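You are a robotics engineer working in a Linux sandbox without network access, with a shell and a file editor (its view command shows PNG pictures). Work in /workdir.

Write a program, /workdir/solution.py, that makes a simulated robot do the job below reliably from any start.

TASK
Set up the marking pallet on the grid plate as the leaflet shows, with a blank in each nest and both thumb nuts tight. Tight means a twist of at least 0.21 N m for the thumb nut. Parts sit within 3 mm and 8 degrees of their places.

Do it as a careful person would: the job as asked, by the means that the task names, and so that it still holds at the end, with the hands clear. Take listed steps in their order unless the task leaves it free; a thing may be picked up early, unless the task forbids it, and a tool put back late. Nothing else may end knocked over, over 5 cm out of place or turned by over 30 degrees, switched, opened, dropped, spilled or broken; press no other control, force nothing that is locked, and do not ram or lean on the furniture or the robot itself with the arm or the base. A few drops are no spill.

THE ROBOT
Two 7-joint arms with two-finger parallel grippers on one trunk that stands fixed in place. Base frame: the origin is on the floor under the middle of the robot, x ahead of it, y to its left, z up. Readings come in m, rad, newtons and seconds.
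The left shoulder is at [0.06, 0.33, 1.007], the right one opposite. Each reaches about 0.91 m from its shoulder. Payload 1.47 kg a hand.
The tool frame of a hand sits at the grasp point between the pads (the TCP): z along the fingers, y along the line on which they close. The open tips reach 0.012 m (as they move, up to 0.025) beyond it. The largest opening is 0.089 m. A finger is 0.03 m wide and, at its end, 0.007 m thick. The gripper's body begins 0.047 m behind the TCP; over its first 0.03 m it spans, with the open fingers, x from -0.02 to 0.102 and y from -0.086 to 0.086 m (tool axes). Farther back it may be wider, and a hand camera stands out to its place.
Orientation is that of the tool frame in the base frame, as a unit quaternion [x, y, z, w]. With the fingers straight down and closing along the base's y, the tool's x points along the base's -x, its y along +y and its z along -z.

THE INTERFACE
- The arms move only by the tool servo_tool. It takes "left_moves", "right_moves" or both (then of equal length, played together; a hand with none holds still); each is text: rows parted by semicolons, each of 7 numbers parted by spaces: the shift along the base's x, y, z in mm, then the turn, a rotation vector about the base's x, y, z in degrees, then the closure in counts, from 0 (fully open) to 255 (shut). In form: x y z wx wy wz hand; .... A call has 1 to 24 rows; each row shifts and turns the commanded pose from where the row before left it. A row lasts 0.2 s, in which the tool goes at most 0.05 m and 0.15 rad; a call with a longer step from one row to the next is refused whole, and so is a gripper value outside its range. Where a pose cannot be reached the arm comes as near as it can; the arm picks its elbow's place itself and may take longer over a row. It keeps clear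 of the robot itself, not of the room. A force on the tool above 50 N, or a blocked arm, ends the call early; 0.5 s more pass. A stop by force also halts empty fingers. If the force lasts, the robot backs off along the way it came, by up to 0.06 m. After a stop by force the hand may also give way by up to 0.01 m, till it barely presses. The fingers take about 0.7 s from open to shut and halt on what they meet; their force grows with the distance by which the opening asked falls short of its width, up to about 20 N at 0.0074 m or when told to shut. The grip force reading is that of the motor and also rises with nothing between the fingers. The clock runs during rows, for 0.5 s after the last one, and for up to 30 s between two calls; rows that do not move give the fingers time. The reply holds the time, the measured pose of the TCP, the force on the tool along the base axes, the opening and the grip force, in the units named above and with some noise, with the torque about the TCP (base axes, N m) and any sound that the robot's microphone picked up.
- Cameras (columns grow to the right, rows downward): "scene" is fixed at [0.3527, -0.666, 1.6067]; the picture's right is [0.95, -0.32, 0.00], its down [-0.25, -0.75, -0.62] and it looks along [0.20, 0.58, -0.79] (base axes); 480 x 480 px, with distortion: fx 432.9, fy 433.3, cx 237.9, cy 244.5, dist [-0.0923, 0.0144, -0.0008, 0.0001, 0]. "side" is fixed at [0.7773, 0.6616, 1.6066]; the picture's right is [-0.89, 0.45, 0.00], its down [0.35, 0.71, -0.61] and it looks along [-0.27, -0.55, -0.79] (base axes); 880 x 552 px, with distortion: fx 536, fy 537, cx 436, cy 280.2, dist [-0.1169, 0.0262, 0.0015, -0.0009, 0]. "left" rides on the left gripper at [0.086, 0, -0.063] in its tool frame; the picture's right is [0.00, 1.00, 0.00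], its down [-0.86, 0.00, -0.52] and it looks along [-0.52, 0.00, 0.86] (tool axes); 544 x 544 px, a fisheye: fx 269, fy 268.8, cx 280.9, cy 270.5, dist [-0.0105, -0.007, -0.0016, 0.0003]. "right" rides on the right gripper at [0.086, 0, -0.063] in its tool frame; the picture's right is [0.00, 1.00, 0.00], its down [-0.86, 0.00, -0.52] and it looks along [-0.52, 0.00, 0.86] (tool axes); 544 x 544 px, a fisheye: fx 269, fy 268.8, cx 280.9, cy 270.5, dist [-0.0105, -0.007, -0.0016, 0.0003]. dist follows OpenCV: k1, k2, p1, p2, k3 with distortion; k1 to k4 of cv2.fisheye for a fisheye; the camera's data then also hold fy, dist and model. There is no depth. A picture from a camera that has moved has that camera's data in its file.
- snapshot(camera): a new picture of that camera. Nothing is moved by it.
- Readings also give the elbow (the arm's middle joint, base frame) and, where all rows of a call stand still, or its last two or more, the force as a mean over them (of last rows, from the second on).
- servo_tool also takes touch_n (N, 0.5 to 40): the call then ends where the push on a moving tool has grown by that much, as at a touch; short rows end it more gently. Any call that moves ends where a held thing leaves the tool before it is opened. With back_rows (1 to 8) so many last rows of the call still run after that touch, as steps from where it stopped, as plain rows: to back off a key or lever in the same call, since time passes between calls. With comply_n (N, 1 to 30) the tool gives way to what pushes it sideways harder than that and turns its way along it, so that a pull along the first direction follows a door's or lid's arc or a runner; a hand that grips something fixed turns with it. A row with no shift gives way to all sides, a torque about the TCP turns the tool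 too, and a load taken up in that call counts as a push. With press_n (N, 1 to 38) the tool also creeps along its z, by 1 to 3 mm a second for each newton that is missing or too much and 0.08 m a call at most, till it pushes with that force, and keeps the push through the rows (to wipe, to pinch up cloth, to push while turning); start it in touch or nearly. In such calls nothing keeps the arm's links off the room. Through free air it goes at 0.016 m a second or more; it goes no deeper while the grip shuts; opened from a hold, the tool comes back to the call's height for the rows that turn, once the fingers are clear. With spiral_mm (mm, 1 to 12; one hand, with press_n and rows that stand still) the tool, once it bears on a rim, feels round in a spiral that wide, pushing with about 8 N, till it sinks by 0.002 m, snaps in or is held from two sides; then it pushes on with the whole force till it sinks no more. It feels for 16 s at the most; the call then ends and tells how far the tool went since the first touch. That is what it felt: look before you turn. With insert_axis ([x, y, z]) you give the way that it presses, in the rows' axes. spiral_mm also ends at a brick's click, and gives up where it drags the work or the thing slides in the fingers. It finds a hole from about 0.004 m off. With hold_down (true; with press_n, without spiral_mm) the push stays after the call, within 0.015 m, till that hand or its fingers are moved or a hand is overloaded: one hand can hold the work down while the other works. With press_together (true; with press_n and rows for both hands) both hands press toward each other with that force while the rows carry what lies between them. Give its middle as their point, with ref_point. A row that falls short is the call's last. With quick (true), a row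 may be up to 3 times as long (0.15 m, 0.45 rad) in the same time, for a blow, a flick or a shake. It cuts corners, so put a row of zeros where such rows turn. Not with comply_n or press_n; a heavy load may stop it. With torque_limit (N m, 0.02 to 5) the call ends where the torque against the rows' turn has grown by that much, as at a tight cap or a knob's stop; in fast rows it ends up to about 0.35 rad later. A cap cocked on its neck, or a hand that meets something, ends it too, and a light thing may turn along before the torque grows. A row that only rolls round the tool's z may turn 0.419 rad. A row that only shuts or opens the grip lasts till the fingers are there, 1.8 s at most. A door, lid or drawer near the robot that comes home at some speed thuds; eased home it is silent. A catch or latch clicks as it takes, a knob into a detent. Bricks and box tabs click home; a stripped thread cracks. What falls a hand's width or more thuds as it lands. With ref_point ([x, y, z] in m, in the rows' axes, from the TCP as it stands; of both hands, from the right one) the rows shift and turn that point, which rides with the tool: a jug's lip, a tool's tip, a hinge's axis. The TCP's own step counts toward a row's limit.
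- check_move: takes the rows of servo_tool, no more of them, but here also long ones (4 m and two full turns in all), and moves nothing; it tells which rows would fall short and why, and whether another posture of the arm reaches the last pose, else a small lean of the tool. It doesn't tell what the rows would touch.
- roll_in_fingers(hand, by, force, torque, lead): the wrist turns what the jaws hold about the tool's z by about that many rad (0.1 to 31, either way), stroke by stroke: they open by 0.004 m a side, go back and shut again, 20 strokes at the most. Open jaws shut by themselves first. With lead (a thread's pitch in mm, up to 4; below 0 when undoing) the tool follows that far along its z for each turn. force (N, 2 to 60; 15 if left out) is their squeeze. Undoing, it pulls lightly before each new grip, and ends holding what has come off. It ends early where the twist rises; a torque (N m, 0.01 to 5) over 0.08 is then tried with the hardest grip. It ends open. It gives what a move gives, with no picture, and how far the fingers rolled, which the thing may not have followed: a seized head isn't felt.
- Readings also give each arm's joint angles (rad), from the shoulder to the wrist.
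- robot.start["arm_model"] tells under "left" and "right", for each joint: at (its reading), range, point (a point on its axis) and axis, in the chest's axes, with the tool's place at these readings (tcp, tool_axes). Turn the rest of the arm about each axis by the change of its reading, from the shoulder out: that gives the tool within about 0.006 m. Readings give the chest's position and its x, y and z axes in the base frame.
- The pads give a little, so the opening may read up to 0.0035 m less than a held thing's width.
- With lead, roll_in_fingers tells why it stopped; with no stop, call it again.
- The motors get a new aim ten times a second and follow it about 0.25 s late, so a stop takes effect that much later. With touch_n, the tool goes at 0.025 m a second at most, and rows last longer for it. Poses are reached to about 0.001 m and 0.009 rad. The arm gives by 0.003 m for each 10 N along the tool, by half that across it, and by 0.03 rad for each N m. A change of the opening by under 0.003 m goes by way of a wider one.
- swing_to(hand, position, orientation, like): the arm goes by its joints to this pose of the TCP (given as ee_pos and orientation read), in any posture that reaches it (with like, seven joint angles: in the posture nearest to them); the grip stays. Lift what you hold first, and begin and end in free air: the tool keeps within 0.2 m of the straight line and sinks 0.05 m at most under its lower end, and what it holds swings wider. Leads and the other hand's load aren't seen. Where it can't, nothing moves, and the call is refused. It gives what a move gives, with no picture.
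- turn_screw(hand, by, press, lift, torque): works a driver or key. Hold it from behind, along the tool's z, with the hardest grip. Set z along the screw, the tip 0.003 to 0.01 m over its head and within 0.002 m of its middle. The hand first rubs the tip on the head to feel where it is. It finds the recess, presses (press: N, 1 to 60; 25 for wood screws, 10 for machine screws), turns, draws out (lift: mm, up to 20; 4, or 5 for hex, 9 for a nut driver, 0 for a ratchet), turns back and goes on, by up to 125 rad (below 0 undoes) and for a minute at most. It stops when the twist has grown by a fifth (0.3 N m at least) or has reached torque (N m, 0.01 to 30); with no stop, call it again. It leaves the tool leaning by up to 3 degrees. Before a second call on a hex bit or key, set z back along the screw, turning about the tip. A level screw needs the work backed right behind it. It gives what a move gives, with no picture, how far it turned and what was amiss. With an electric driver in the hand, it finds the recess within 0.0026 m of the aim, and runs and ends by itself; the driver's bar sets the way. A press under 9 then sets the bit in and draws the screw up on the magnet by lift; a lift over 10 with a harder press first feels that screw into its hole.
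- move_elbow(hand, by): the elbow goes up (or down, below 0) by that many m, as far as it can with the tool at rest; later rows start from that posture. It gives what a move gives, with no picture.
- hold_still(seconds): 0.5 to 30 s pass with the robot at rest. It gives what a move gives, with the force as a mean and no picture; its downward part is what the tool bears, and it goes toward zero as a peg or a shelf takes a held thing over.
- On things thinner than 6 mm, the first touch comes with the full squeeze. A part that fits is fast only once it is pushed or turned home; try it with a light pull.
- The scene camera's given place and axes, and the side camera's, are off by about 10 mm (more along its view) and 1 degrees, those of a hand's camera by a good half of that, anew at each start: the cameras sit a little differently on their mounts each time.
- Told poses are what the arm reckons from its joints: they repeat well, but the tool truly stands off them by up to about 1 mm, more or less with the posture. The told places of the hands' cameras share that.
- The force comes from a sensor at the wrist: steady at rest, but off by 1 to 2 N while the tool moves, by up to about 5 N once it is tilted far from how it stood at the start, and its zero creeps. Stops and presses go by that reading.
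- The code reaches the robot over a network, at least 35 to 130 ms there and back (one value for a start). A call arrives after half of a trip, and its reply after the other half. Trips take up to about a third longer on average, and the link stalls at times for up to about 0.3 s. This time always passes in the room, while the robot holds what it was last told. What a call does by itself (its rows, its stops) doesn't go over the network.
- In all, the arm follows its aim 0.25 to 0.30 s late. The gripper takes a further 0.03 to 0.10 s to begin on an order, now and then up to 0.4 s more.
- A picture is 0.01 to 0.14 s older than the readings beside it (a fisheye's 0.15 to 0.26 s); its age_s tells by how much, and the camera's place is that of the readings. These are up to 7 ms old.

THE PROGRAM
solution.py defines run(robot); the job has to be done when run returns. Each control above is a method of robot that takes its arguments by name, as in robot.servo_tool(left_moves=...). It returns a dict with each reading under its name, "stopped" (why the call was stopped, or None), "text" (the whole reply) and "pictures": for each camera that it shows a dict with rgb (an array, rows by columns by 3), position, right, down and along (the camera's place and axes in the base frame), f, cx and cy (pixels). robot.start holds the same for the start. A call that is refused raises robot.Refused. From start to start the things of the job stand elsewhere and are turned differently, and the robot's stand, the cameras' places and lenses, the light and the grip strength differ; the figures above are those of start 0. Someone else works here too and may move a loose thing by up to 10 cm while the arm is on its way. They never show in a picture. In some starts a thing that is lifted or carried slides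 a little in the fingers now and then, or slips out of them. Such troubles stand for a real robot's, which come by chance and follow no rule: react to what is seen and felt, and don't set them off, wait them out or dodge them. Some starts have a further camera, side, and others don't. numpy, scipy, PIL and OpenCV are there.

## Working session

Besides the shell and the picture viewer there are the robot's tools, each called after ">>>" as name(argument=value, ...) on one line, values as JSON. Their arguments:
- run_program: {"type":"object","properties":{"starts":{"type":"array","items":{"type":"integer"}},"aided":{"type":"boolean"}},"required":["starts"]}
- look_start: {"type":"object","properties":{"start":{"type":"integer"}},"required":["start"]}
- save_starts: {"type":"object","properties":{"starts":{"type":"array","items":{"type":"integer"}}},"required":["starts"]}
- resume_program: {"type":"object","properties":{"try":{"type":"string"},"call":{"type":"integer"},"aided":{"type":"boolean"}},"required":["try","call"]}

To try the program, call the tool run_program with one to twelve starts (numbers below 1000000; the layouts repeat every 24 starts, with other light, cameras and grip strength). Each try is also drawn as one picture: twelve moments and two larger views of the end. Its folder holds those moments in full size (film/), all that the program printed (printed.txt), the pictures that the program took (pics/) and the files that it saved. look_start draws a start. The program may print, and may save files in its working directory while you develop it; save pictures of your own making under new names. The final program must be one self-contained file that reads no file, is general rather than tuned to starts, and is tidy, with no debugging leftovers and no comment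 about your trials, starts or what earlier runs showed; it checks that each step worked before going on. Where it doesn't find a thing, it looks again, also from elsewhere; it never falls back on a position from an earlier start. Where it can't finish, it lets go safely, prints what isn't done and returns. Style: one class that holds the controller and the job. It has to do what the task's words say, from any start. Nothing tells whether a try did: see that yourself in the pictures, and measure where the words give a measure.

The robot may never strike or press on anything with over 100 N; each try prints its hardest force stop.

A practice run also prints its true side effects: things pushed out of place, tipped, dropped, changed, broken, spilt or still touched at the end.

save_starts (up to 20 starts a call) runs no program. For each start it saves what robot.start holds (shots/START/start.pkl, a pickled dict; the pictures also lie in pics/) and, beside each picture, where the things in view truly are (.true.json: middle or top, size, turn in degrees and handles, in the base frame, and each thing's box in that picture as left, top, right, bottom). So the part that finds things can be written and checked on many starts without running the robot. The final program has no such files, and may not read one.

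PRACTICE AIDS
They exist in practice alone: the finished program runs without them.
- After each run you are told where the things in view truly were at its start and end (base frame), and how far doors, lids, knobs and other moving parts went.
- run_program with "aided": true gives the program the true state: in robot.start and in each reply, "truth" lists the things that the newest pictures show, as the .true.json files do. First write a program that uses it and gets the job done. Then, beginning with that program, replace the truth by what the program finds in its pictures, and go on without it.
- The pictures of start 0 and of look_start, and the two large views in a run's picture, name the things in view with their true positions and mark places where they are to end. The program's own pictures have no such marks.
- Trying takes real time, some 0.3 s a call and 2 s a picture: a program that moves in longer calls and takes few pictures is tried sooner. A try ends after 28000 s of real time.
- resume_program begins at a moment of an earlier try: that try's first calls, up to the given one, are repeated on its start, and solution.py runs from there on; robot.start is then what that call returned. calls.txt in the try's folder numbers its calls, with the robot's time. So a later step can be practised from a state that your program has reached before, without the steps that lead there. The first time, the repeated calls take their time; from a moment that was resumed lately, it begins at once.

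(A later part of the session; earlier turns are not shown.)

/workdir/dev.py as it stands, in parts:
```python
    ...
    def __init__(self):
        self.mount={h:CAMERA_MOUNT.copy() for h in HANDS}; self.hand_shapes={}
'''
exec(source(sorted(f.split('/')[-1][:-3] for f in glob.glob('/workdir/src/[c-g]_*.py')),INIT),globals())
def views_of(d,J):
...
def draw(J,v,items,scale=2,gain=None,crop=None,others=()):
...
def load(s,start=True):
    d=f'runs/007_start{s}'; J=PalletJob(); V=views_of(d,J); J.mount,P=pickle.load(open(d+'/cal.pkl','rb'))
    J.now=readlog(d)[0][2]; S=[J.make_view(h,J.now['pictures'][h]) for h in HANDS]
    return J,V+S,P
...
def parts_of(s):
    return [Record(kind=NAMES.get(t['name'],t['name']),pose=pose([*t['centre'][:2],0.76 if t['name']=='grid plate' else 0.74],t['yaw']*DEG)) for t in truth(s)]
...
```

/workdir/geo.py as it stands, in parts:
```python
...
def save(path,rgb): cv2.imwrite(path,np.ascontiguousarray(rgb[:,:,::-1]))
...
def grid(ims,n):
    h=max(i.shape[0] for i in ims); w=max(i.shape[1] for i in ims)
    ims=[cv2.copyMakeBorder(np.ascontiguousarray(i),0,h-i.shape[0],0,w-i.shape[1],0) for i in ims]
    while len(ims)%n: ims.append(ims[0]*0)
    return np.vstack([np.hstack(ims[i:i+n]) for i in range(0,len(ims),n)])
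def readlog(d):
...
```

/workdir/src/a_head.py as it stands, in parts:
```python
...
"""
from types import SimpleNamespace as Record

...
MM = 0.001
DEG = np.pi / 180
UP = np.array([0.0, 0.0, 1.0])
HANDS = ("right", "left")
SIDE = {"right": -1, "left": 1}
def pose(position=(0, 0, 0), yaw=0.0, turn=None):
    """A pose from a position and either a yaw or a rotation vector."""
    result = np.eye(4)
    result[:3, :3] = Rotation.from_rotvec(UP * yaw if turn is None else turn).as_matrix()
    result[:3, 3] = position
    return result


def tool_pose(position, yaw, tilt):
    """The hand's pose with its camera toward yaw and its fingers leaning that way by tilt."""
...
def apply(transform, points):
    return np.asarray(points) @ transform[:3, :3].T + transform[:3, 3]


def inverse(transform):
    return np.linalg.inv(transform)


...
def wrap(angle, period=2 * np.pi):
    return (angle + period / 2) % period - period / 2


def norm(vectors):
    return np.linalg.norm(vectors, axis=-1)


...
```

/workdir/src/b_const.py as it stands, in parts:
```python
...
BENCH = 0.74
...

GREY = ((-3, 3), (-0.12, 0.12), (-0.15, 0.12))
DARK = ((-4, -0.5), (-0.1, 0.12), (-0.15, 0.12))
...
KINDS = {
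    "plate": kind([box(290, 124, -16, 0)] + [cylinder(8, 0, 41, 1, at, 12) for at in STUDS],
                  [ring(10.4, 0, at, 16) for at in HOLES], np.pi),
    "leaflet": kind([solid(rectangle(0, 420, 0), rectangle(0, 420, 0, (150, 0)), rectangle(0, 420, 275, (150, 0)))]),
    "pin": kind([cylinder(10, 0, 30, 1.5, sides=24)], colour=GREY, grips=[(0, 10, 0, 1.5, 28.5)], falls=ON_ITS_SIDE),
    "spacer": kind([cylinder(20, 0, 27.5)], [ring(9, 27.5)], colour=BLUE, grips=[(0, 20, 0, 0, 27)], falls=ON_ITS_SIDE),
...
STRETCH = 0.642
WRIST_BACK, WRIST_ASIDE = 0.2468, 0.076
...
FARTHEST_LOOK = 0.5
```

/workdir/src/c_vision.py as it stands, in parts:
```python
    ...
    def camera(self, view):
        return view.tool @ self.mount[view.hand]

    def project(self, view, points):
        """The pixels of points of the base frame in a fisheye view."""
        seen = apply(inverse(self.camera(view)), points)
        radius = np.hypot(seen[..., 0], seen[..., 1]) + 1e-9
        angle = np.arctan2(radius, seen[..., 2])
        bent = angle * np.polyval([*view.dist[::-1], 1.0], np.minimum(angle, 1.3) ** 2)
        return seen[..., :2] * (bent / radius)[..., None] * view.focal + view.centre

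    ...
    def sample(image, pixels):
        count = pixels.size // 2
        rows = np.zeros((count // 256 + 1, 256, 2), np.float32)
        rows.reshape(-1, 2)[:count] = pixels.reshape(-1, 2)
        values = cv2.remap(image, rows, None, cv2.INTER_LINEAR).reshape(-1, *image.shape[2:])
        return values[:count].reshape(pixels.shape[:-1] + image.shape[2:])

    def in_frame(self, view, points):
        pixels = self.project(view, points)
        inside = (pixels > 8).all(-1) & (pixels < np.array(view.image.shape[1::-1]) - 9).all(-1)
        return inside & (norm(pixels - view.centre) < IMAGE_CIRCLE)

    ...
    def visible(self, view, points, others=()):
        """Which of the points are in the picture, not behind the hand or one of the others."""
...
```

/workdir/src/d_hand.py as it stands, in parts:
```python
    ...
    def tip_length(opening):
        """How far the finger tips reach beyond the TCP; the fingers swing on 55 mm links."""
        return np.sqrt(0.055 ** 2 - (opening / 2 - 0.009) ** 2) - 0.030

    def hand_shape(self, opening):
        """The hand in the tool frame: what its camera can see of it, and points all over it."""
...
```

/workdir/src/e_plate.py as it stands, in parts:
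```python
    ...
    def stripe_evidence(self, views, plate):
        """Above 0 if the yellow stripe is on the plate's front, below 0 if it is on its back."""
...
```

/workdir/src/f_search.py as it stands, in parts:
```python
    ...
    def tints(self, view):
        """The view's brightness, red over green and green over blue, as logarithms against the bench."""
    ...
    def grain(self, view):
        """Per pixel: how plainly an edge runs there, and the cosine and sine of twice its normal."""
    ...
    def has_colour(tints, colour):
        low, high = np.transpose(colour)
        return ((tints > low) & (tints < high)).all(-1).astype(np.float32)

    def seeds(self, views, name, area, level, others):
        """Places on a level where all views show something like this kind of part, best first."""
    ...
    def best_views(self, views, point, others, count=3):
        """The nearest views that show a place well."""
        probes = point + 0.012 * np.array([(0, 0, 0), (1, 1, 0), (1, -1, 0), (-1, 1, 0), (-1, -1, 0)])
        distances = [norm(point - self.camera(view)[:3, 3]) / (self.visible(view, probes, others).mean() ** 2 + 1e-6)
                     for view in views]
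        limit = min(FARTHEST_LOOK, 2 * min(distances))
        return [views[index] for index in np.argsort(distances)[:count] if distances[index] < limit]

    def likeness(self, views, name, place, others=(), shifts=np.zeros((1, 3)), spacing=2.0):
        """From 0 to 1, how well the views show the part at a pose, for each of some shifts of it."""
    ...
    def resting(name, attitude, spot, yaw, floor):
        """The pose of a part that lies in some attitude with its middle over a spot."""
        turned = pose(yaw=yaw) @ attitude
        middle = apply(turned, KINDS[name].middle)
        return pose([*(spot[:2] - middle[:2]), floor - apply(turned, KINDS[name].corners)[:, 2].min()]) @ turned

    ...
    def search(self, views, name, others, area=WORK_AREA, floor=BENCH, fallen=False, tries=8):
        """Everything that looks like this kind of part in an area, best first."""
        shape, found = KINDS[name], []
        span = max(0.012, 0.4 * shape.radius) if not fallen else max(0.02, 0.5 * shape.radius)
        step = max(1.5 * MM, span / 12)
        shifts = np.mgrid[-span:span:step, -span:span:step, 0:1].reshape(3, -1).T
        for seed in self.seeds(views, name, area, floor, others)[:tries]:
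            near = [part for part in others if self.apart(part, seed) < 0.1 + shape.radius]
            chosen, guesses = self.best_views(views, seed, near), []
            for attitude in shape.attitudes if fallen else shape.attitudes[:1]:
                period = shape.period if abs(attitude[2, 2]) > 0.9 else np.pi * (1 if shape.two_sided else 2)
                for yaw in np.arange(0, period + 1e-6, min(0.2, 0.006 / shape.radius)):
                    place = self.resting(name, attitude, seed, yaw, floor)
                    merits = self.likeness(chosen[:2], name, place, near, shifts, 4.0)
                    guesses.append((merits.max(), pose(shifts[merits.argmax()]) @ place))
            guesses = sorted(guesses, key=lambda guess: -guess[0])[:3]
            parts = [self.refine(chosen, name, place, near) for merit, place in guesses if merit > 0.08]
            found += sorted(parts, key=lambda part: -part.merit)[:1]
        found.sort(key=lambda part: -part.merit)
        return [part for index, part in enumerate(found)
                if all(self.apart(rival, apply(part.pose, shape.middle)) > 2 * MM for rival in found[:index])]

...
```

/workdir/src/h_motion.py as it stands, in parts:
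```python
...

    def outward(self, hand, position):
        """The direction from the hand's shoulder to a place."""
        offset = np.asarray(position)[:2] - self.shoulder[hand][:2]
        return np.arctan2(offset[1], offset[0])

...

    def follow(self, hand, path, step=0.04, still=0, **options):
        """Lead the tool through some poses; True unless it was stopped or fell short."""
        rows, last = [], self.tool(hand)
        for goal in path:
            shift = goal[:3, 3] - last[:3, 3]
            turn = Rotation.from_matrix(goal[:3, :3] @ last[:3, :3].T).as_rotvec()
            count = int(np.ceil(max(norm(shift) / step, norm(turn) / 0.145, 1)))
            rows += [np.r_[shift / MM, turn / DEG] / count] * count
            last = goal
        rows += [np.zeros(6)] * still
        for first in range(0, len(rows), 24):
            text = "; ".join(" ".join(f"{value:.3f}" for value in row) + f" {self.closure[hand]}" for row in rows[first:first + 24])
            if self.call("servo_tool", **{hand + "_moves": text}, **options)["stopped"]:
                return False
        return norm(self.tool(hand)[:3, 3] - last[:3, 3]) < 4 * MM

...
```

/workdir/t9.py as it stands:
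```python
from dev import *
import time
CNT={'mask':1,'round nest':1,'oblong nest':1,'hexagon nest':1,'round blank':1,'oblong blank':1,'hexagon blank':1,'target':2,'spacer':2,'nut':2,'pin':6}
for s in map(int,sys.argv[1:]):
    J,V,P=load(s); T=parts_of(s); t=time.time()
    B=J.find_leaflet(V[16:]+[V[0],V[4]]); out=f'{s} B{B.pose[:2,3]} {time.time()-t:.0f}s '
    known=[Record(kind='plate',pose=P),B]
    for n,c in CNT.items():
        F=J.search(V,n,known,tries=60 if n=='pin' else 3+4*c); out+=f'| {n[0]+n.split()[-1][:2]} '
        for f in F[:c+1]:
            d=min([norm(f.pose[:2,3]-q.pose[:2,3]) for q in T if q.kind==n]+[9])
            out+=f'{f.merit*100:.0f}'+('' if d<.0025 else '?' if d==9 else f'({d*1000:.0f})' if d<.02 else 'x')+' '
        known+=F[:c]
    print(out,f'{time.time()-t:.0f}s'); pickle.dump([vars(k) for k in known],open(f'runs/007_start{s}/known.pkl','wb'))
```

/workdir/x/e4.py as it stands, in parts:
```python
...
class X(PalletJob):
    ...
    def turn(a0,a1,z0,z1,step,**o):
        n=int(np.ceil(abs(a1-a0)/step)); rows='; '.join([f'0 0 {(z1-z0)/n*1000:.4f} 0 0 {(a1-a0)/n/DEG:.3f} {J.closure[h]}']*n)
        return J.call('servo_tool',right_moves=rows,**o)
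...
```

```bash
cd /workdir; cat > t12.py <<'E'
from geo import *
import sys
np.set_printoptions(suppress=True,precision=1,linewidth=170)
for d in sys.argv[1:]:
  L=readlog('runs/'+d); prev=L[0][2]; on=0
  for n,kw,r,t in L[1:]:
    if n=='servo_tool':
        h='left' if 'left_moves' in kw else 'right'
        rows=np.array([[float(x) for x in q.split()] for q in kw[h+'_moves'].split(';')])
        still=int((np.abs(rows[:,:6]).sum(1)==0).sum())
        opt=[k for k in kw if 'moves' not in k]
        if opt: on=3
        if on: 
            on-=1; print(h[0],len(rows),'st',still,'sum',rows[:,:3].sum(0),'dt %.1f'%(r['time_s']-prev['time_s']),'m-s',1000*(np.array(r[h+'_ee_pos'])-prev[h+'_ee_pos'])-rows[:,:3].sum(0),'Fz',r[h+'_wrist_force'][2],opt,(r['stopped'] or '')[:17],[l for l in r['text'].split('\n') if 'command' in l][:1] and r['text'].split('commanded')[1][:22])
    if 'left_ee_pos' in r: prev=r
E
python t12.py 008_start3 | head -36;  python t12.py 009_start3 | tail -22
```

```text
r 12 st 0 sum [ -0.7  -0.9 -22.3] dt 3.1 m-s [-0.1  0.2  2.3] Fz 0.6 ['touch_n'] stopped in row 12  pose now lies on the 
r 4 st 4 sum [0. 0. 0.] dt 1.5 m-s [ 1.   0.7 -0.6] Fz 10.9 ['press_n']  []
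r 3 st 3 sum [0. 0. 0.] dt 1.9 m-s [-0.1 -0.1  0.1] Fz -0.1 []  []
r 4 st 0 sum [ 0.  0. 30.] dt 1.4 m-s [-1.2 -1.6 -8. ] Fz 0.0 []  []
r 11 st 0 sum [ -0.1   0.2 -21.8] dt 3.1 m-s [-0.2  0.4  1.8] Fz 0.6 ['touch_n'] stopped in row 11  pose now lies on the 
r 4 st 4 sum [0. 0. 0.] dt 1.4 m-s [ 1.3  0.8 -2.1] Fz 10.2 ['press_n']  []
r 3 st 3 sum [0. 0. 0.] dt 2.1 m-s [ 0.  -0.3  0.2] Fz 0.3 []  []
r 4 st 0 sum [ 0.  0. 30.] dt 1.4 m-s [-0.5 -1.4 -6.6] Fz -0.2 []  []
r 12 st 0 sum [  0.1   0.3 -22.1] dt 3.0 m-s [ 0.3 -0.   2. ] Fz 3.1 ['touch_n']  []
r 4 st 4 sum [0. 0. 0.] dt 1.5 m-s [ 0.5  0.6 -1.5] Fz 10.7 ['press_n']  []
r 3 st 3 sum [0. 0. 0.] dt 1.8 m-s [-0.1 -0.2  0.1] Fz 0.0 []  []
r 4 st 0 sum [ 0.  0. 30.] dt 1.5 m-s [-1.3 -1.1 -7.8] Fz -0.4 []  []
r 11 st 0 sum [  0.1   0.1 -21.8] dt 2.0 m-s [ 0.5  0.2 14.7] Fz -0.1 ['touch_n'] stopped in row 7   pose now lies on the 
r 4 st 4 sum [0. 0. 0.] dt 1.4 m-s [ -0.3  -0.3 -13.3] Fz 7.7 ['press_n']  []
r 3 st 3 sum [0. 0. 0.] dt 1.9 m-s [-0.1 -0.1  0.1] Fz 0.1 []  []
r 4 st 0 sum [ 0.  0. 30.] dt 1.4 m-s [-0.3  0.6 -4.3] Fz -0.4 []  []
r 11 st 0 sum [ -0.1  -0.5 -21.8] dt 2.9 m-s [0.2 0.3 2.2] Fz 3.1 ['touch_n']  []
r 4 st 4 sum [0. 0. 0.] dt 1.4 m-s [ 1.   1.  -1.1] Fz 10.9 ['press_n']  []
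r 3 st 3 sum [0. 0. 0.] dt 1.9 m-s [-0.2 -0.1  0.2] Fz -0.2 []  []
r 4 st 0 sum [ 0.  0. 30.] dt 1.4 m-s [-1.1 -1.1 -7.9] Fz -0.2 []  []
r 11 st 0 sum [ -0.3  -0.  -21.7] dt 2.0 m-s [ 0.4  0.2 13.9] Fz -0.1 ['touch_n'] stopped in row 7   pose now lies on the 
r 4 st 4 sum [0. 0. 0.] dt 1.7 m-s [  0.5   0.8 -13. ] Fz 10.6 ['press_n']  []
r 3 st 3 sum [0. 0. 0.] dt 1.8 m-s [-0.1 -0.1  0.1] Fz -0.2 []  []
r 4 st 0 sum [ 0.  0. 30.] dt 1.5 m-s [-0.3 -0.8 -6.3] Fz -0.3 []  []
r 24 st 0 sum [  0.3  -0.6 -47.3] dt 2.0 m-s [ 0.7  0.9 41.6] Fz 0.2 ['touch_n'] stopped in row 7   pose now lies on the 
r 4 st 4 sum [0. 0. 0.] dt 1.5 m-s [  0.1   0.  -12.3] Fz 1.2 ['press_n']  []
r 3 st 3 sum [0. 0. 0.] dt 1.4 m-s [-0.9 -0.4  0.1] Fz -0.1 []  []
r 4 st 0 sum [ 0.  0. 30.] dt 1.5 m-s [ 0.2 -0.2 -0.6] Fz -0.2 []  []
r 24 st 0 sum [ -0.3  -0.6 -47.1] dt 1.9 m-s [ 0.7  0.2 40.7] Fz -0.1 ['touch_n'] stopped in row 7   pose now lies on the 
r 4 st 4 sum [0. 0. 0.] dt 1.5 m-s [ -0.6   0.2 -12.9] Fz 4.3 ['press_n']  []
r 3 st 3 sum [0. 0. 0.] dt 2.0 m-s [ 0.   0.  -0.1] Fz -0.1 []  []
r 4 st 0 sum [ 0.  0. 30.] dt 1.5 m-s [ 0.4 -0.3 -2.6] Fz -0.2 []  []
r 12 st 0 sum [  0.3   0.3 -22.2] dt 2.0 m-s [-0.3  0.2 14.5] Fz 0.3 ['touch_n'] stopped in row 7   pose now lies on the 
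r 4 st 4 sum [0. 0. 0.] dt 1.4 m-s [ 0.1 -0.2 -7.9] Fz -1.6 ['press_n']  []
r 3 st 3 sum [0. 0. 0.] dt 1.5 m-s [ 0.2 -0.3  1.4] Fz 0.0 []  []
r 4 st 0 sum [ 0.  0. 30.] dt 1.4 m-s [ 0.4  0.1 -0.2] Fz 0.2 []  []
l 4 st 0 sum [ 0.  0. 30.] dt 1.4 m-s [-0.8 -0.1 -5.1] Fz 0.2 []  []
l 14 st 0 sum [  0.2   0.4 -26.1] dt 3.2 m-s [ 0.8 -0.8  7.1] Fz 0.4 ['touch_n'] stopped in row 13  pose now lies on the 
l 4 st 4 sum [0. 0. 0.] dt 1.5 m-s [ 0.   0.  -0.1] Fz 8.5 ['press_n']  []
l 3 st 3 sum [0. 0. 0.] dt 1.8 m-s [ 0.1 -0.3  0.1] Fz -0.5 []  []
l 4 st 0 sum [ 0.  0. 30.] dt 1.5 m-s [-0.8  0.4 -5.1] Fz -0.6 []  []
l 10 st 0 sum [  0.   -0.2 -18.5] dt 2.5 m-s [0.3 0.  7.4] Fz 0.1 ['touch_n'] stopped in row 10  pose now lies on the 
l 4 st 4 sum [0. 0. 0.] dt 1.5 m-s [ 0.8 -0.3 -0.3] Fz 9.3 ['press_n']  []
l 3 st 3 sum [0. 0. 0.] dt 2.4 m-s [-0.1  0.   0.2] Fz -0.1 []  []
l 4 st 0 sum [ 0.  0. 30.] dt 1.5 m-s [-1.1  0.3 -6.3] Fz -0.2 []  []
l 9 st 0 sum [ -0.4  -0.3 -17.9] dt 2.4 m-s [0.9 0.1 6.5] Fz 0.3 ['touch_n'] stopped in row 9   pose now lies on the 
l 4 st 4 sum [0. 0. 0.] dt 1.5 m-s [ 0.1 -0.3 -0.2] Fz 9.5 ['press_n']  []
l 3 st 3 sum [0. 0. 0.] dt 2.2 m-s [0.  0.  0.2] Fz 0.0 []  []
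l 4 st 0 sum [ 0.  0. 30.] dt 1.5 m-s [-0.8  0.5 -6.4] Fz -0.2 []  []
l 10 st 0 sum [  0.9  -0.5 -18.2] dt 2.6 m-s [ 0.5  0.1 -0.2] Fz -0.2 ['touch_n']  []
l 4 st 4 sum [0. 0. 0.] dt 1.5 m-s [ 0.5 -0.2 -3.4] Fz 10.1 ['press_n']  []
l 3 st 3 sum [0. 0. 0.] dt 2.0 m-s [-0.1  0.1 -0.2] Fz -0.6 []  []
l 4 st 0 sum [ 0.  0. 30.] dt 1.5 m-s [-0.3  0.5 -4.3] Fz -0.8 []  []
l 14 st 0 sum [  0.1   0.3 -26.6] dt 3.1 m-s [ 0.4 -0.5  7.6] Fz 1.6 ['touch_n'] stopped in row 12  pose now lies on the 
l 4 st 4 sum [0. 0. 0.] dt 1.5 m-s [ 0.5 -0.3  0.1] Fz 7.3 ['press_n']  []
l 3 st 3 sum [0. 0. 0.] dt 2.6 m-s [-0.2  0.   0. ] Fz 0.0 []  []
l 4 st 0 sum [ 0.  0. 30.] dt 1.5 m-s [-1.   0.5 -5. ] Fz -0.2 []  []
r 7 st 0 sum [  0.2   0.6 -14. ] dt 1.5 m-s [0.4 0.  8. ] Fz -2.1 ['touch_n'] stopped in row 4   pose now lies on the 
```

```bash
cd /workdir
grep -l check_move runs/*/calls.txt | head; grep -h -i -A3 "check" runs/00[346]*/printed.txt | cut -c1-400 | head -20
python - <<'E'
p='/workdir/src/h_motion.py'; s=open(p).read()
a=s.index('    def outward('); b=s.index('    def follow(')
s=s[:a]+s[b:]
open(p,'w').write(s)
E
cat > src/g_room.py <<'E'

    # ------------------------------------------------------------------ what stands where

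    def things(self, *without):
        """Everything whose place is known."""
        return [thing for thing in [self.plate, self.leaflet] + self.parts
                if thing is not None and thing.pose is not None and not any(thing is other for other in without)]

    @staticmethod
    def cells(points):
        """The cells of the height maps under some points."""
        index = np.clip((points[..., :2] - MAP_CORNER) / MM + 0.5, 0, np.array(MAP_SIZE) - 1).astype(int)
        return index[..., 0], index[..., 1]

    def height_map(self, things):
        top = np.full(MAP_SIZE, BENCH, np.float32)
        for thing in things:
            for body in KINDS[thing.kind].solids:
                rows, columns = self.cells(apply(thing.pose, body.corners))
                patch = np.s_[rows.min():rows.max() + 1, columns.min():columns.max() + 1]
                spots = np.moveaxis(np.mgrid[patch], 0, -1) * MM + MAP_CORNER
                planes = body.planes @ inverse(thing.pose)
                rise = np.where(np.abs(planes[:, 2]) < 1e-6, 1e-6, planes[:, 2])
                levels = -(spots @ planes[:, :2].T + planes[:, 3]) / rise
                upper, lower = levels[..., rise > 0].min(-1), levels[..., rise < 0].max(-1)
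                top[patch] = np.maximum(top[patch], np.where(upper >= lower, upper, BENCH))
        return top

    @staticmethod
    def widened(top, millimetres):
        return cv2.dilate(top, cv2.getStructuringElement(cv2.MORPH_ELLIPSE, (2 * millimetres + 1,) * 2))

    def room(self, part=None):
        """Height maps with ever wider margins round all but this part, each with a cost for going under it."""
        top = self.height_map(self.things(part, self.leaflet))
        board = self.widened(self.height_map([self.leaflet]), 10) + 0.015
        board[board < BENCH + 0.016] = BENCH
        layers = [(self.widened(np.maximum(top, board), aside) + above, cost) for aside, above, cost in MARGINS]
        if part is not None and part.pose is not None:
            np.maximum(layers[0][0], self.height_map([part]), out=layers[0][0])
        return layers + [(self.clutter, 3.0), (self.widened(self.clutter, 6), 0.5)]

    def crowding(self, room, points):
        """The cost of each set of points, by the margins that it enters."""
        cells = self.cells(points)
        return sum(np.where((points[..., 2] < top[cells]).any(-1), cost, 0.0) for top, cost in room)

    def see_through(self, view):
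        """The pixels that show plain bench or something known."""
        plain = self.has_colour(self.tints(view), BENCH_COLOUR) * (cv2.blur(self.grain(view)[..., 0], (3, 3)) < 0.6)
        known = np.zeros(plain.shape, np.uint8)
        for thing in self.things():
            for body in KINDS[thing.kind].solids:
                corners = body.corners[::1 + len(body.corners) // 24]
                points = apply(thing.pose, np.linspace(corners[:, None], corners[None], 5).reshape(-1, 3))
                pixels = self.project(view, points[self.in_frame(view, points)])
                if len(pixels):
                    cv2.fillConvexPoly(known, cv2.convexHull(pixels.astype(np.int32)), 1)
        return np.maximum(plain, self.widened(known, 7)).astype(np.float32)

    def map_clutter(self, views):
        """How high unknown things may stand: up to the lowest level that some view sees through."""
        spots = np.mgrid[0:MAP_SIZE[0]:4, 0:MAP_SIZE[1]:4].reshape(2, -1).T * MM + MAP_CORNER + 1.5 * MM
        top, things = np.full(len(spots), BENCH, np.float32), self.things()
        unknown = np.flatnonzero(self.widened(self.height_map(things), 4)[self.cells(spots)] <= np.float32(BENCH))
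        clear = [self.see_through(view) for view in views]
        for level, next_level in zip(CLUTTER_LEVELS, CLUTTER_LEVELS[1:]):
            for view, pixels in zip(views, clear):
                points = np.column_stack([spots[unknown], np.full(len(unknown), BENCH + level)])
                free = norm(points - self.camera(view)[:3, 3]) < FARTHEST_LOOK
                free[free] = self.sample(pixels, self.project(view, points[free])) > 0.9
                free[free] = self.visible(view, points[free], things)
                unknown = unknown[~free]
            top[unknown] = BENCH + next_level
        top = cv2.morphologyEx(top.reshape(MAP_SIZE[0] // 4, -1), cv2.MORPH_OPEN, np.ones((3, 3)))
        self.clutter = top.repeat(4, 0).repeat(4, 1)

    def free_spots(self, part, near):
        """Some well spaced places on the bare bench, in easy reach of both arms if possible, with their costs."""
        bare = np.maximum(self.height_map(self.things(part)), self.clutter)[::4, ::4] < BENCH + MM
        space = 4 * MM * ndimage.distance_transform_edt(bare).ravel() - KINDS[part.kind].radius
        spots = np.mgrid[0:MAP_SIZE[0]:4, 0:MAP_SIZE[1]:4].reshape(2, -1).T * MM + MAP_CORNER
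        costs = np.where(space > 0.01, 2 * norm(spots - near[:2]) + 30 * np.maximum(0.06 - space, 0), np.inf)
        for hand in self.finishers(part):
            distance = norm(spots - self.shoulder[hand][:2])
            costs += 20 * np.maximum(np.abs(distance - 0.52) - 0.13, 0)
        chosen = []
        while len(chosen) < 10 and np.isfinite(costs.min()):
            chosen.append((spots[costs.argmin()], costs.min()))
            costs[norm(spots - chosen[-1][0]) < 0.06] = np.inf
        return chosen

    def finishers(self, part):
        """The hand that is nearer to a part's seat."""
        seat = apply(self.plate.pose, part.seat[:3, 3])
        return [min(HANDS, key=lambda hand: norm(seat - self.shoulder[hand]))]
E
cat > src/g_s_plan.py <<'E'

    # ------------------------------------------------------------------ choosing grips

    def outward(self, hand, position):
        """The direction from the hand's shoulder to a place."""
        offset = np.asarray(position)[..., :2] - self.shoulder[hand][:2]
        return np.arctan2(offset[..., 1], offset[..., 0])

    def stretch(self, hand, tool):
        """How far from the shoulder the wrist has to be for a pose of the tool."""
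        fingers = tool[..., :3, 2]
        offset = tool[..., :3, 3] - WRIST_BACK * fingers - self.shoulder[hand]
        along = (offset * fingers).sum(-1)
        return np.hypot(along, norm(offset - along[..., None] * fingers) - WRIST_ASIDE)

    def stance(self, hand, tool):
        """A tool pose as distance, bearing and height from the shoulder, twist and tilt."""
        bearing = self.outward(hand, tool[..., :3, 3])
        yaw = np.arctan2(tool[..., 0, 1], -tool[..., 1, 1])
        return np.array([norm(tool[..., :2, 3] - self.shoulder[hand][:2]), bearing, tool[..., 2, 3],
                         wrap(yaw - bearing), np.arctan2(tool[..., 2, 0], -tool[..., 2, 2])])

    def from_stance(self, hand, stance):
        distance, bearing, height, twist, tilt = stance
        position = self.shoulder[hand][:2] + distance * np.array([np.cos(bearing), np.sin(bearing)])
        return tool_pose([*position, height], bearing + twist, tilt)

    def effort(self, hand, tools):
        """How awkward poses of the tool are for the arm; infinite where it can't take them."""
        twist, tilt = self.stance(hand, tools)[3:]
        stretch = self.stretch(hand, tools)
        wrist = norm(tools[..., :2, 3] - WRIST_BACK * tools[..., :2, 2] - self.shoulder[hand][:2])
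        cost = (0.5 * (tilt / (30 * DEG)) ** 2 + 0.5 * (twist / (120 * DEG)) ** 4
                + (np.maximum(stretch - 0.59, 0) / 0.04) ** 2 + (np.maximum(0.32 - wrist, 0) / 0.08) ** 2)
        possible = ((np.abs(tools[..., 2, 1]) < 0.15) & (tilt > -38 * DEG) & (tilt < 66 * DEG)
                    & (np.abs(twist) < 160 * DEG) & (stretch < STRETCH) & (wrist > 0.17))
        for refused in self.refused[hand]:
            possible &= norm(tools[..., :3, :].reshape(*tools.shape[:-2], 12) * NEARNESS - refused[:3].ravel() * NEARNESS) > 1
        return np.where(possible, cost, np.inf)

    @staticmethod
    def likenesses(name):
        """The poses in which a part looks the same, relative to one of them."""
        shape = KINDS[name]
        turns = [pose(yaw=yaw) for yaw in np.arange(0, 2 * np.pi - 1e-6, shape.period or 15 * DEG)]
        flips = [np.eye(4), pose(UP * shape.height, turn=(np.pi, 0, 0))][:1 + shape.two_sided]
        return np.array([turn @ flip for flip in flips for turn in turns])

    def grips(self, part):
        """The ways to hold a part as it lies: its pose in the tool frame, the width and a cost."""
        shape, found = KINDS[part.kind], []
        middle, heights = apply(part.pose, shape.middle), apply(part.pose, shape.corners)[:, 2]
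        for direction, width, half, low, high in shape.grips:
            frame = part.pose @ pose(yaw=direction * DEG)
            if abs(frame[2, 0]) > 0.2:
                continue
            face = apply(frame, MM * np.mgrid[0:1, -half:half + 0.1:max(half / 20, 1), low:high + 0.1].reshape(3, -1).T)
            tip = self.tip_length(width * MM)
            unsteady = 4.0 if shape.period and not half else 0.0
            for side, tilt in product((90, -90), TILTS):
                tool = tool_pose((0, 0, 0), np.arctan2(frame[1, 0], frame[0, 0]) + side * DEG, tilt * DEG)
                level = np.cross(UP, tool[:3, 1])
                span = np.abs((face - middle) @ level).max() * 0.6 + 0.010
                for rise, offset in product(np.arange(0.003, np.ptp(heights) - 0.004, 0.002), np.linspace(-span, span, 7)):
                    end = np.array([*(middle + offset * level)[:2], heights.min() + rise + 0.0155 * abs(tool[2, 0])])
                    local = (face - end) @ tool[:3, :3]
                    depth = np.minimum(0.0145 - np.abs(local[:, 0]), np.minimum(-local[:, 2], 0.036 + local[:, 2]))
                    if depth.max() < 0.004:
                        continue
                    held = face[depth > 0]
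                    spread, lever = norm(held.std(0)), norm((held.mean(0) - middle)[:2])
                    if spread > 2 * MM:
                        tool[:3, 3] = end - tip * tool[:3, 2]
                        cost = 4 * MM / spread + 4 * MM / depth.max() + (lever / 0.025) ** 2 + 5 * abs(offset) + unsteady
                        found.append((inverse(tool) @ part.pose, width * MM, cost))
        return Record(**dict(zip(("held", "width", "cost"), map(np.array, zip(*found)))))

    def choose(self, hand, grips, ends, room):
        """The cheapest grip, with one of the part's poses and a gap for the fingers at each end of a move."""
        tools = [end.poses @ inverse(grips.held)[:, None] for end in ends]
        efforts = [end.costs + np.maximum(self.effort(hand, tool), self.effort(hand, pose(UP * end.hover) @ tool))
                   for end, tool in zip(ends, tools)]
        costs, gaps = [effort.copy() for effort in efforts], {}
        for (cost, tool), width in product(zip(costs, tools), np.unique(grips.width)):
            chosen = np.isfinite(cost) & (grips.width == width)[:, None]
            tips = self.hand_shape(width + 4 * MM).tips
            cost[chosen] += self.crowding(room, tips @ tool[chosen][:, :3, :3].transpose(0, 2, 1) + tool[chosen][:, None, :3, 3])
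        totals = grips.cost + sum(cost.min(1) for cost in costs)
        while np.isfinite(totals.min()) and len(gaps) < 6000:
            grip = totals.argmin()
            picks = [(end, grip, cost[grip].argmin()) for end, cost in enumerate(costs)]
            if all(pick in gaps for pick in picks):
                return Record(hand=hand, held=grips.held[grip], width=grips.width[grip], cost=totals[grip],
                              ends=[Record(tool=tools[end][grip, way], pose=ends[end].poses[way], gap=gaps[end, grip, way])
                                    for end, _, way in picks])
            for end, _, way in (pick for pick in picks if pick not in gaps):
                shut, *opened = (self.crowding(room, apply(tools[end][grip, way], self.hand_shape(grips.width[grip] + gap).points))
                                 for gap in (0, *ends[end].gaps))
                opened = np.maximum(opened, shut) + 0.4 * np.arange(len(opened))
                gaps[end, grip, way] = ends[end].gaps[opened.argmin()]
                costs[end][grip, way] = efforts[end][grip, way] + opened.min()
            totals[grip] = grips.cost[grip] + sum(cost[grip].min() for cost in costs)
        return None

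    def pick_end(self, part):
        return Record(poses=part.pose @ self.likenesses(part.kind), costs=0.0, hover=self.hover(part), gaps=PICK_GAPS)

    def seat_end(self, part):
        poses = self.plate.pose @ part.seat @ self.likenesses(part.kind)
        return Record(poses=poses, costs=0.0, hover=self.hover(part), gaps=RELEASE_GAPS)

    def bench_end(self, part, near, attitudes):
        """Places to set a part down in between; a lying part should point its foot away from the arm."""
        poses, costs = [], []
        flips = [turn for turn in self.likenesses(part.kind) if turn[0, 0] > 0.999]
        for (spot, cost), attitude, flip in product(self.free_spots(part, near), attitudes, flips):
            for yaw in np.arange(0, 2 * np.pi, 30 * DEG):
                poses.append(self.resting(part.kind, attitude @ flip, spot, yaw, BENCH))
                away = spot - self.shoulder[self.finishers(part)[0]][:2]
                costs.append(cost + 2 * poses[-1][:2, 2] @ away / norm(away))
        return Record(poses=np.reshape(poses, (-1, 4, 4)), costs=np.array(costs), hover=self.hover(part), gaps=RELEASE_GAPS)

    @staticmethod
    def hover(part):
        """How far above its place a part is looked at, before it is picked up and before it is put in."""
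        return max(0.045, part.travel + 0.015)

    def plan(self, part):
        """The best next move for a part: straight to its seat, or else by way of the bench."""
        grips, room, start = self.grips(part), self.room(part), self.pick_end(part)
        attitudes = KINDS[part.kind].attitudes
        for stage in (None, attitudes[:1], attitudes[1:2]):
            end = self.seat_end(part) if stage is None else self.bench_end(part, part.pose[:3, 3], stage)
            moves = [self.choose(hand, grips, [start, end], room) for hand in HANDS if len(end.poses)]
            moves = [move for move in moves if move]
            if moves:
                move = min(moves, key=lambda move: move.cost + 0.3 * (move.hand != self.busy))
                move.stage = stage
                return move
        return None
E
python - <<'E'
p='/workdir/src/a_head.py'; s=open(p).read()
s=s.replace('from types import','from itertools import product\nfrom types import'); open(p,'w').write(s)
p='/workdir/src/b_const.py'; s=open(p).read()
s+='''
# Height maps have cells of 1 mm.  A margin is its width in cells, its height and the cost of entering it.
MAP_CORNER, MAP_SIZE = np.array([0.1, -0.8]), (1000, 1600)
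MARGINS = ((1, 1.5 * MM, np.inf), (3, 2.5 * MM, 1.5), (6, 4.5 * MM, 0.5), (12, 8 * MM, 0.2))
BENCH_COLOUR = ((-0.7, 0.35), (-0.07, 0.07), (-0.08, 0.08))
CLUTTER_LEVELS = (0.002, 0.012, 0.022, 0.034, 0.05, 0.07, 0.095, 0.12)

TILTS = (0, 10, -10, 20, -20, 28, -28, 35, -35, 42, 49, 55, 62)
PICK_GAPS = (0.016, 0.010, 0.006)
RELEASE_GAPS = (0.007, 0.004)
# Weights on a pose's entries: two poses are alike if they differ by under 1.
NEARNESS = np.tile([2.5, 2.5, 2.5, 30], 3)

# The leaflet's steps in their order: the kind, its place on the plate in mm, and how deep it goes in.
STEPS = ([("pin", (x, y, -14), 14) for x in (-75, 0, 75) for y in (-40, 40)]
         + [("spacer", (x, 0, 0), 41) for x in (-125, 125)]
         + [("target", (-125, 40, -14), 14), ("target", (125, -40, -14), 14)]
         + [(shape + " nest", (x, 0, 0), 16) for shape, x in (("round", -75), ("oblong", 0), ("hexagon", 75))]
         + [(shape + " blank", (x, 0, 7), 7) for shape, x in (("round", -75), ("oblong", 0), ("hexagon", 75))]
         + [("mask", (0, 0, 27.5), 14)] + [("nut", (x, 0, 41), 1) for x in (-125, 125)])
'''
open(p,'w').write(s)
p='/workdir/src/f_search.py'; s=open(p).read()
s=s.replace("self.seeds(views, name, area, floor, others)[:tries]","self.seeds(views, name, area, floor + level, others)[:tries]")
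s=s.replace("        step = max(1.5 * MM, span / 12)\n","        step = max(1.5 * MM, span / 12)\n        level = 0.027 if name == \"pin\" and not fallen else min(0.7 * shape.height, shape.radius * 1.5, 0.016)\n")
open(p,'w').write(s)
p='/workdir/dev.py'; s=open(p).read()
s=s.replace("self.hand_shapes={}\n","self.hand_shapes={}\n        self.shoulder={h:np.array([0.06,0.33*SIDE[h],1.007]) for h in HANDS}; self.refused={h:[] for h in HANDS}; self.busy=None; self.clutter=np.full(MAP_SIZE,BENCH,np.float32)\n")
open(p,'w').write(s)
E
sed -i "s/tries=60 if/tries=80 if/" t9.py; grep -n "cv2.blur\|FARTHEST" src/f_search.py | head -3
(python t9.py 0 1 3 5 7 8 > v/o1.txt &  python t9.py 10 11 13 15 19 22 > v/o2.txt; wait); cat v/o1.txt v/o2.txt | sed 's/|.*| ppi/ppi/'
```

```text
runs/004_start3/calls.txt
44:            seen = distance < FARTHEST_LOOK
46:            total[seen] += self.sample(cv2.blur(appeal, (3, 3)), self.project(view, points[seen])) / distance[seen] ** 2
58:        limit = min(FARTHEST_LOOK, 2 * min(distances))
0 B[ 0.88 -0.06] 2s ppi 55(3) 53 46(4) 45x 44x 44x 42  27s
1 B[0.83 0.15] 3s ppi 48 46 45 45 43 41x 40x  23s
3 B[0.68 0.09] 2s ppi 61x 57x 56x 54x 53x 49x 48x  23s
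5 B[0.83 0.05] 3s ppi 49x 49x 45 45 44 43 43x  29s
7 B[0.81 0.09] 3s ppi 55 54 49 48 47 35x 34  26s
8 B[0.81 0.  ] 3s ppi 48 46 44 40 39x 36 35x  28s
10 B[0.83 0.18] 3s ppi 52x 50 50x 50 49x 48 47x  26s
11 B[0.84 0.05] 2s ppi 62x 51x 50x 49 48x 47x 47x  27s
13 B[ 0.84 -0.06] 2s ppi 51 47 47 45x 45 45x 45  23s
15 B[0.82 0.05] 3s ppi 52 51 49 47x 46 46 46  24s
19 B[0.77 0.2 ] 3s ppi 62x 56x 56 55x 55x 53x 52x  25s
22 B[0.86 0.12] 4s ppi 51 49 48 45 45x 43x 43x  33s
```

```bash
cd /workdir; cat > t13.py <<'E'
from dev import *
ims=[]
for s in map(int,sys.argv[1:]):
    J,V,P=load(s); T=[q for q in parts_of(s) if q.kind=='pin']
    K=[Record(**k) for k in pickle.load(open(f'runs/007_start{s}/known.pkl','rb'))]; known=[k for k in K if k.kind!='pin']
    for k in K:
        if k.kind=='pin' and min(norm(k.pose[:2,3]-q.pose[:2,3]) for q in T)>.01:
            ch=J.best_views(V,k.pose[:3,3]+UP*.027,known); print(s,k.pose[:2,3],'%.2f'%k.merit,[round(J.likeness([v],'pin',k.pose,known)[0],2) for v in ch])
            ims.append(draw(J,ch[0],[('pin',k.pose)],2,crop=170))
save('v/a.png',grid(ims,8))
E
python t13.py 0 3 5 10 11 19
```

```text
0 [ 0.66 -0.06] 0.45 [np.float64(0.47), np.float64(0.39), np.float64(0.24)]
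0 [0.7  0.09] 0.44 [np.float64(0.47), np.float64(0.44), np.float64(0.18)]
0 [0.7  0.01] 0.44 [np.float64(0.66), np.float64(0.14), np.float64(0.26)]
3 [0.55 0.  ] 0.61 [np.float64(0.49), np.float64(0.5), np.float64(0.48)]
3 [0.54 0.03] 0.57 [np.float64(0.53), np.float64(0.46), np.float64(0.39)]
3 [ 0.56 -0.02] 0.56 [np.float64(0.47), np.float64(0.47), np.float64(0.42)]
3 [0.56 0.07] 0.54 [np.float64(0.49), np.float64(0.44), np.float64(0.39)]
3 [0.55 0.09] 0.53 [np.float64(0.46), np.float64(0.41), np.float64(0.41)]
3 [ 0.57 -0.04] 0.49 [np.float64(0.43), np.float64(0.4), np.float64(0.36)]
5 [0.64 0.05] 0.49 [np.float64(0.37), np.float64(0.42), np.float64(0.41)]
5 [0.65 0.02] 0.49 [np.float64(0.34), np.float64(0.42), np.float64(0.43)]
10 [0.66 0.28] 0.52 [np.float64(0.46), np.float64(0.37), np.float64(0.42)]
10 [0.7  0.25] 0.50 [np.float64(0.44), np.float64(0.33), np.float64(0.42)]
10 [0.7  0.28] 0.49 [np.float64(0.43), np.float64(0.36), np.float64(0.37)]
11 [0.67 0.1 ] 0.62 [np.float64(0.62), np.float64(0.41), np.float64(0.46)]
11 [0.67 0.12] 0.51 [np.float64(0.45), np.float64(0.38), np.float64(0.4)]
11 [0.67 0.15] 0.50 [np.float64(0.39), np.float64(0.5), np.float64(0.32)]
11 [0.71 0.08] 0.48 [np.float64(0.43), np.float64(0.37), np.float64(0.38)]
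11 [0.67 0.17] 0.47 [np.float64(0.35), np.float64(0.45), np.float64(0.35)]
19 [0.53 0.11] 0.62 [np.float64(0.6), np.float64(0.44), np.float64(0.44)]
19 [0.55 0.11] 0.56 [np.float64(0.47), np.float64(0.43), np.float64(0.44)]
19 [0.56 0.07] 0.55 [np.float64(0.42), np.float64(0.46), np.float64(0.44)]
19 [0.46 0.05] 0.55 [np.float64(0.47), np.float64(0.42), np.float64(0.42)]
19 [0.54 0.07] 0.53 [np.float64(0.49), np.float64(0.39), np.float64(0.39)]
```

View /workdir/v/a.png

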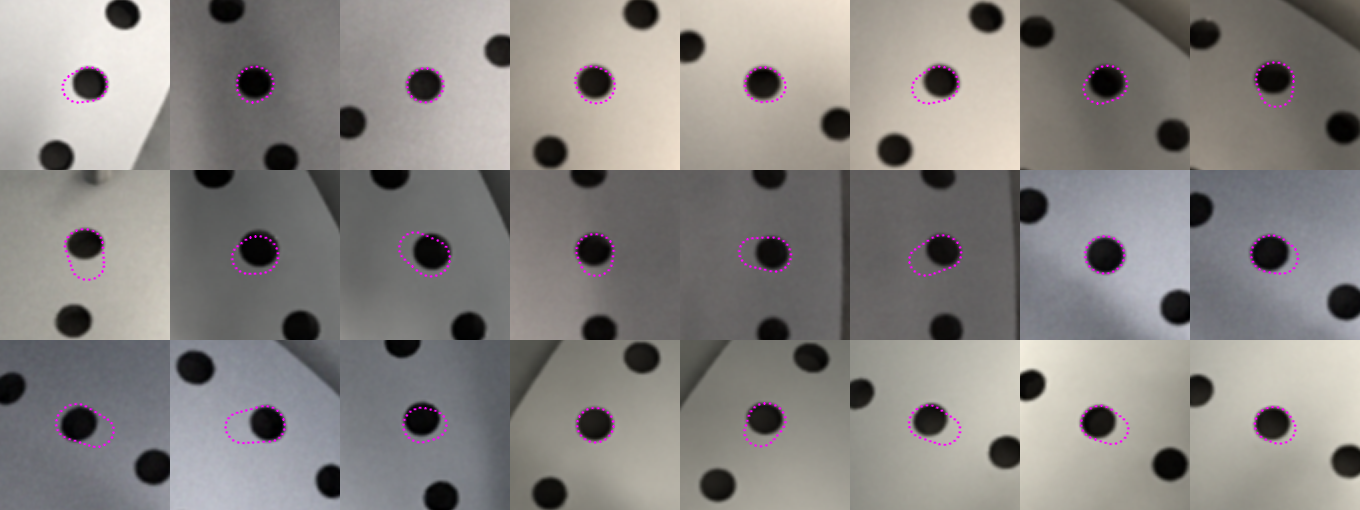

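```bash
cd /workdir; python - <<'E'
p='/workdir/src/b_const.py'; s=open(p).read()
s=s.replace("GREY = ((-3, 3),","GREY = ((-1.1, 3),"); open(p,'w').write(s)
p='/workdir/src/f_search.py'; s=open(p).read()
s=s.replace("        for seed in self.seeds(views, name, area, floor + level, others)[:tries]:\n","""        seeds = self.seeds(views, name, area, floor + level, others)
        for seed in seeds[np.abs(self.height_map(others)[self.cells(seeds)] - floor) < 3 * MM][:tries]:
""")
open(p,'w').write(s)
E
(python t9.py 0 1 3 5 7 8 > v/o1.txt &  python t9.py 10 11 13 15 19 22 > v/o2.txt; wait); cat v/o1.txt v/o2.txt | sed 's/|.*| ppi/ppi/'; head -3 v/o1.txt; python - <<'E'
from geo import *
grep=open('runs/004_start3/calls.txt').read().split('\n'); print([g[:200] for g in grep if 'check' in g][:3]); print(open('runs/004_start3/printed.txt').read()[:1500])
E
```

```text
0 B[ 0.88 -0.06] 3s ppi 55(3) 53 46(4) 42 38 38 19x  24s
1 B[0.83 0.15] 4s ppi 48 46 45 45 43 33 24x  25s
3 B[0.68 0.09] 2s ppi 47 45 45 39(7) 38 32 21x  28s
5 B[0.83 0.05] 2s ppi 45 45 44 43 37 29 26x  27s
7 B[0.81 0.09] 2s ppi 55 54 49 48 47 34 24x  24s
8 B[0.81 0.  ] 3s ppi 48 46 44 40 36 31 22(11)  24s
10 B[0.83 0.18] 3s ppi 50 50 48 44 44 38 24x  25s
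11 B[0.84 0.05] 4s ppi 49 47 43 40 38 34 23(10)  24s
13 B[ 0.84 -0.06] 3s ppi 51 47 47 45 45 43 21x  27s
15 B[0.82 0.05] 4s ppi 52 51 49 46 46 46 22x  25s
19 B[0.77 0.2 ] 2s ppi 56 51 47 47 47 47 29x  23s
22 B[0.86 0.12] 2s ppi 51 49 48 45 42 38 28x  24s
0 B[ 0.88 -0.06] 3s | mma 71 | rne 74 17x | one 64 16x | hne 68 27x | rbl 88 | obl 83 19x | hbl 81 33x | tta 69 61(3) 13x | ssp 81? 71? | nnu 77? 75? 20? | ppi 55(3) 53 46(4) 42 38 38 19x  24s
1 B[0.83 0.15] 4s | mma 70 | rne 82 27x | one 88 27x | hne 81 25x | rbl 90 | obl 86 39x | hbl 82 25x | tta 68 67 12x | ssp 87? 83? 16? | nnu 87? 72? 27? | ppi 48 46 45 45 43 33 24x  25s
3 B[0.68 0.09] 2s | mma 72 | rne 76 22x | one 77 15x | hne 61 20x | rbl 86 | obl 84 34x | hbl 82 20x | tta 68 61 12x | ssp 84? 80? 13? | nnu 83? 79? 12? | ppi 47 45 45 39(7) 38 32 21x  28s
['48 56.7 s check_move']
5.9 right [0.7899, -0.0361, 0.99] [0.0, 0.978, 0.0, 0.21] [-0.1, 0.0, 0.8] 0.0889 None []
7.8 right [0.7452, -0.0348, 0.9249] [0.0, 0.978, -0.001, 0.208] [-0.1, 0.0, 1.3] 0.0889 None []
9.3 right [0.7056, -0.0353, 0.8673] [0.0, 0.978, -0.001, 0.208] [0.4, 0.1, 1.1] 0.0889 None []
12.5 right [0.5501, -0.0, 0.8608] [0.0, 1.0, 0.0, -0.001] [-0.2, -0.1, 0.2] 0.0889 None []
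14.5 right [0.52, 0.0499, 0.8803] [-0.001, 0.976, -0.002, -0.216] [0.0, -0.6, -0.7] 0.0889 None []
16.8 right [0.52, 0.05, 0.8612] [-0.34, 0.94, -0.002, -0.001] [0.0, -0.3, 0.3] 0.0889 None []
18.9 right [0.5003, 0.0007, 0.831] [-0.572, 0.82, -0.001, 0.001] [-0.4, -0.4, 0.1] 0.0889 None []
21.9 right [0.5004, -0.2499, 0.8507] [-0.001, 1.0, -0.002, 0.002] [-0.1, -0.5, 0.2] 0.0889 None []
23.8 right [0.4704, -0.2495, 0.8211] [0.002, 0.966, 0.0, 0.258] [0.1, 0.0, 1.4] 0.0889 None []
25.8 right [0.4698, -0.3804, 0.8209] [0.002, 0.966, 0.0, 0.257] [0.2, 0.1, 1.1] 0.0889 None []
28.4 right [0.4703, -0.3799, 0.8408] [-0.001, 0.985, -0.002, -0.173] [-0.3, -0.3, -0.7] 0.0889 None []
31.1 right [0.3602, -0.1197, 0.8609] [0.0, 0.985, -0.001, -0.173] [-0.5, -0.4, -0.6] 0.0889 None []
33.3 right [0.3593, 0.05, 0.8605] [-0.001, 0.976, 0.001, -0.216] [-0.5, -0.8, -0.4] 0.0889 None []
35.5 right [0.3595, 0.0498, 0.8405] [0.001, 0.996, -0.001, 0.085] [-0.1, -0.4, 0.6] 0.0889 None []
40.9 left [0.5502, 0.3793, 0.8606] [-0.002, 0.985, 0.001, -0.173] [0.1, -0.5, 0.0] 0.0889 None []
42.9 left [0.4201, 0.4598, 0.8604] [-0.001, 0.985
```

```bash
cd /workdir
grep -i "row" runs/004_start3/printed.txt | cut -c1-700 | tail -3
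cat >> dev.py <<'E'
def world(s):
    J,V,P=load(s); K=[Record(**k) for k in pickle.load(open(f'runs/007_start{s}/known.pkl','rb'))]
    J.plate,J.leaflet,J.parts=K[0],K[1],K[2:]
    if J.stripe_evidence(V,P)<0: J.plate.pose=P@pose(yaw=np.pi)
    return J,V
def mapim(J):
    top=J.height_map(J.things()); c=np.clip((J.clutter-BENCH)/.12,0,1); k=np.clip((top-BENCH)/.06,0,1)
    im=np.dstack([(c>0)*(.3+.7*c),(k>0)*(.3+.7*k),0*c]); return (im[::-2,::-2]*255).astype(np.uint8)
E
cat > t14.py <<'E'
from dev import *
import time
ims=[]
for s in map(int,sys.argv[1:]):
    J,V=world(s); t=time.time(); J.map_clutter(V); print(s,round(time.time()-t,1)); ims.append(mapim(J)); np.save(f'runs/007_start{s}/clutter.npy',J.clutter[::4,::4])
save('v/a.png',grid(ims,2))
E
python t14.py 0 3 8 11
```

```text
{'stopped': None, 'text': 'left hand would fall short: row 1 (row 1: joint 7 at its end (1 is at the shoulder); short by 0.119 m and 0.0 rad; no clear posture reaches the last pose from here)', 'left hand would fall short': 'row 1 (row 1: joint 7 at its end (1 is at the shoulder); short by 0.119 m and 0.0 rad; no clear posture reaches the last pose from here)', 'pictures': {}}
0 2.1
3 2.7
8 2.1
11 2.3
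```

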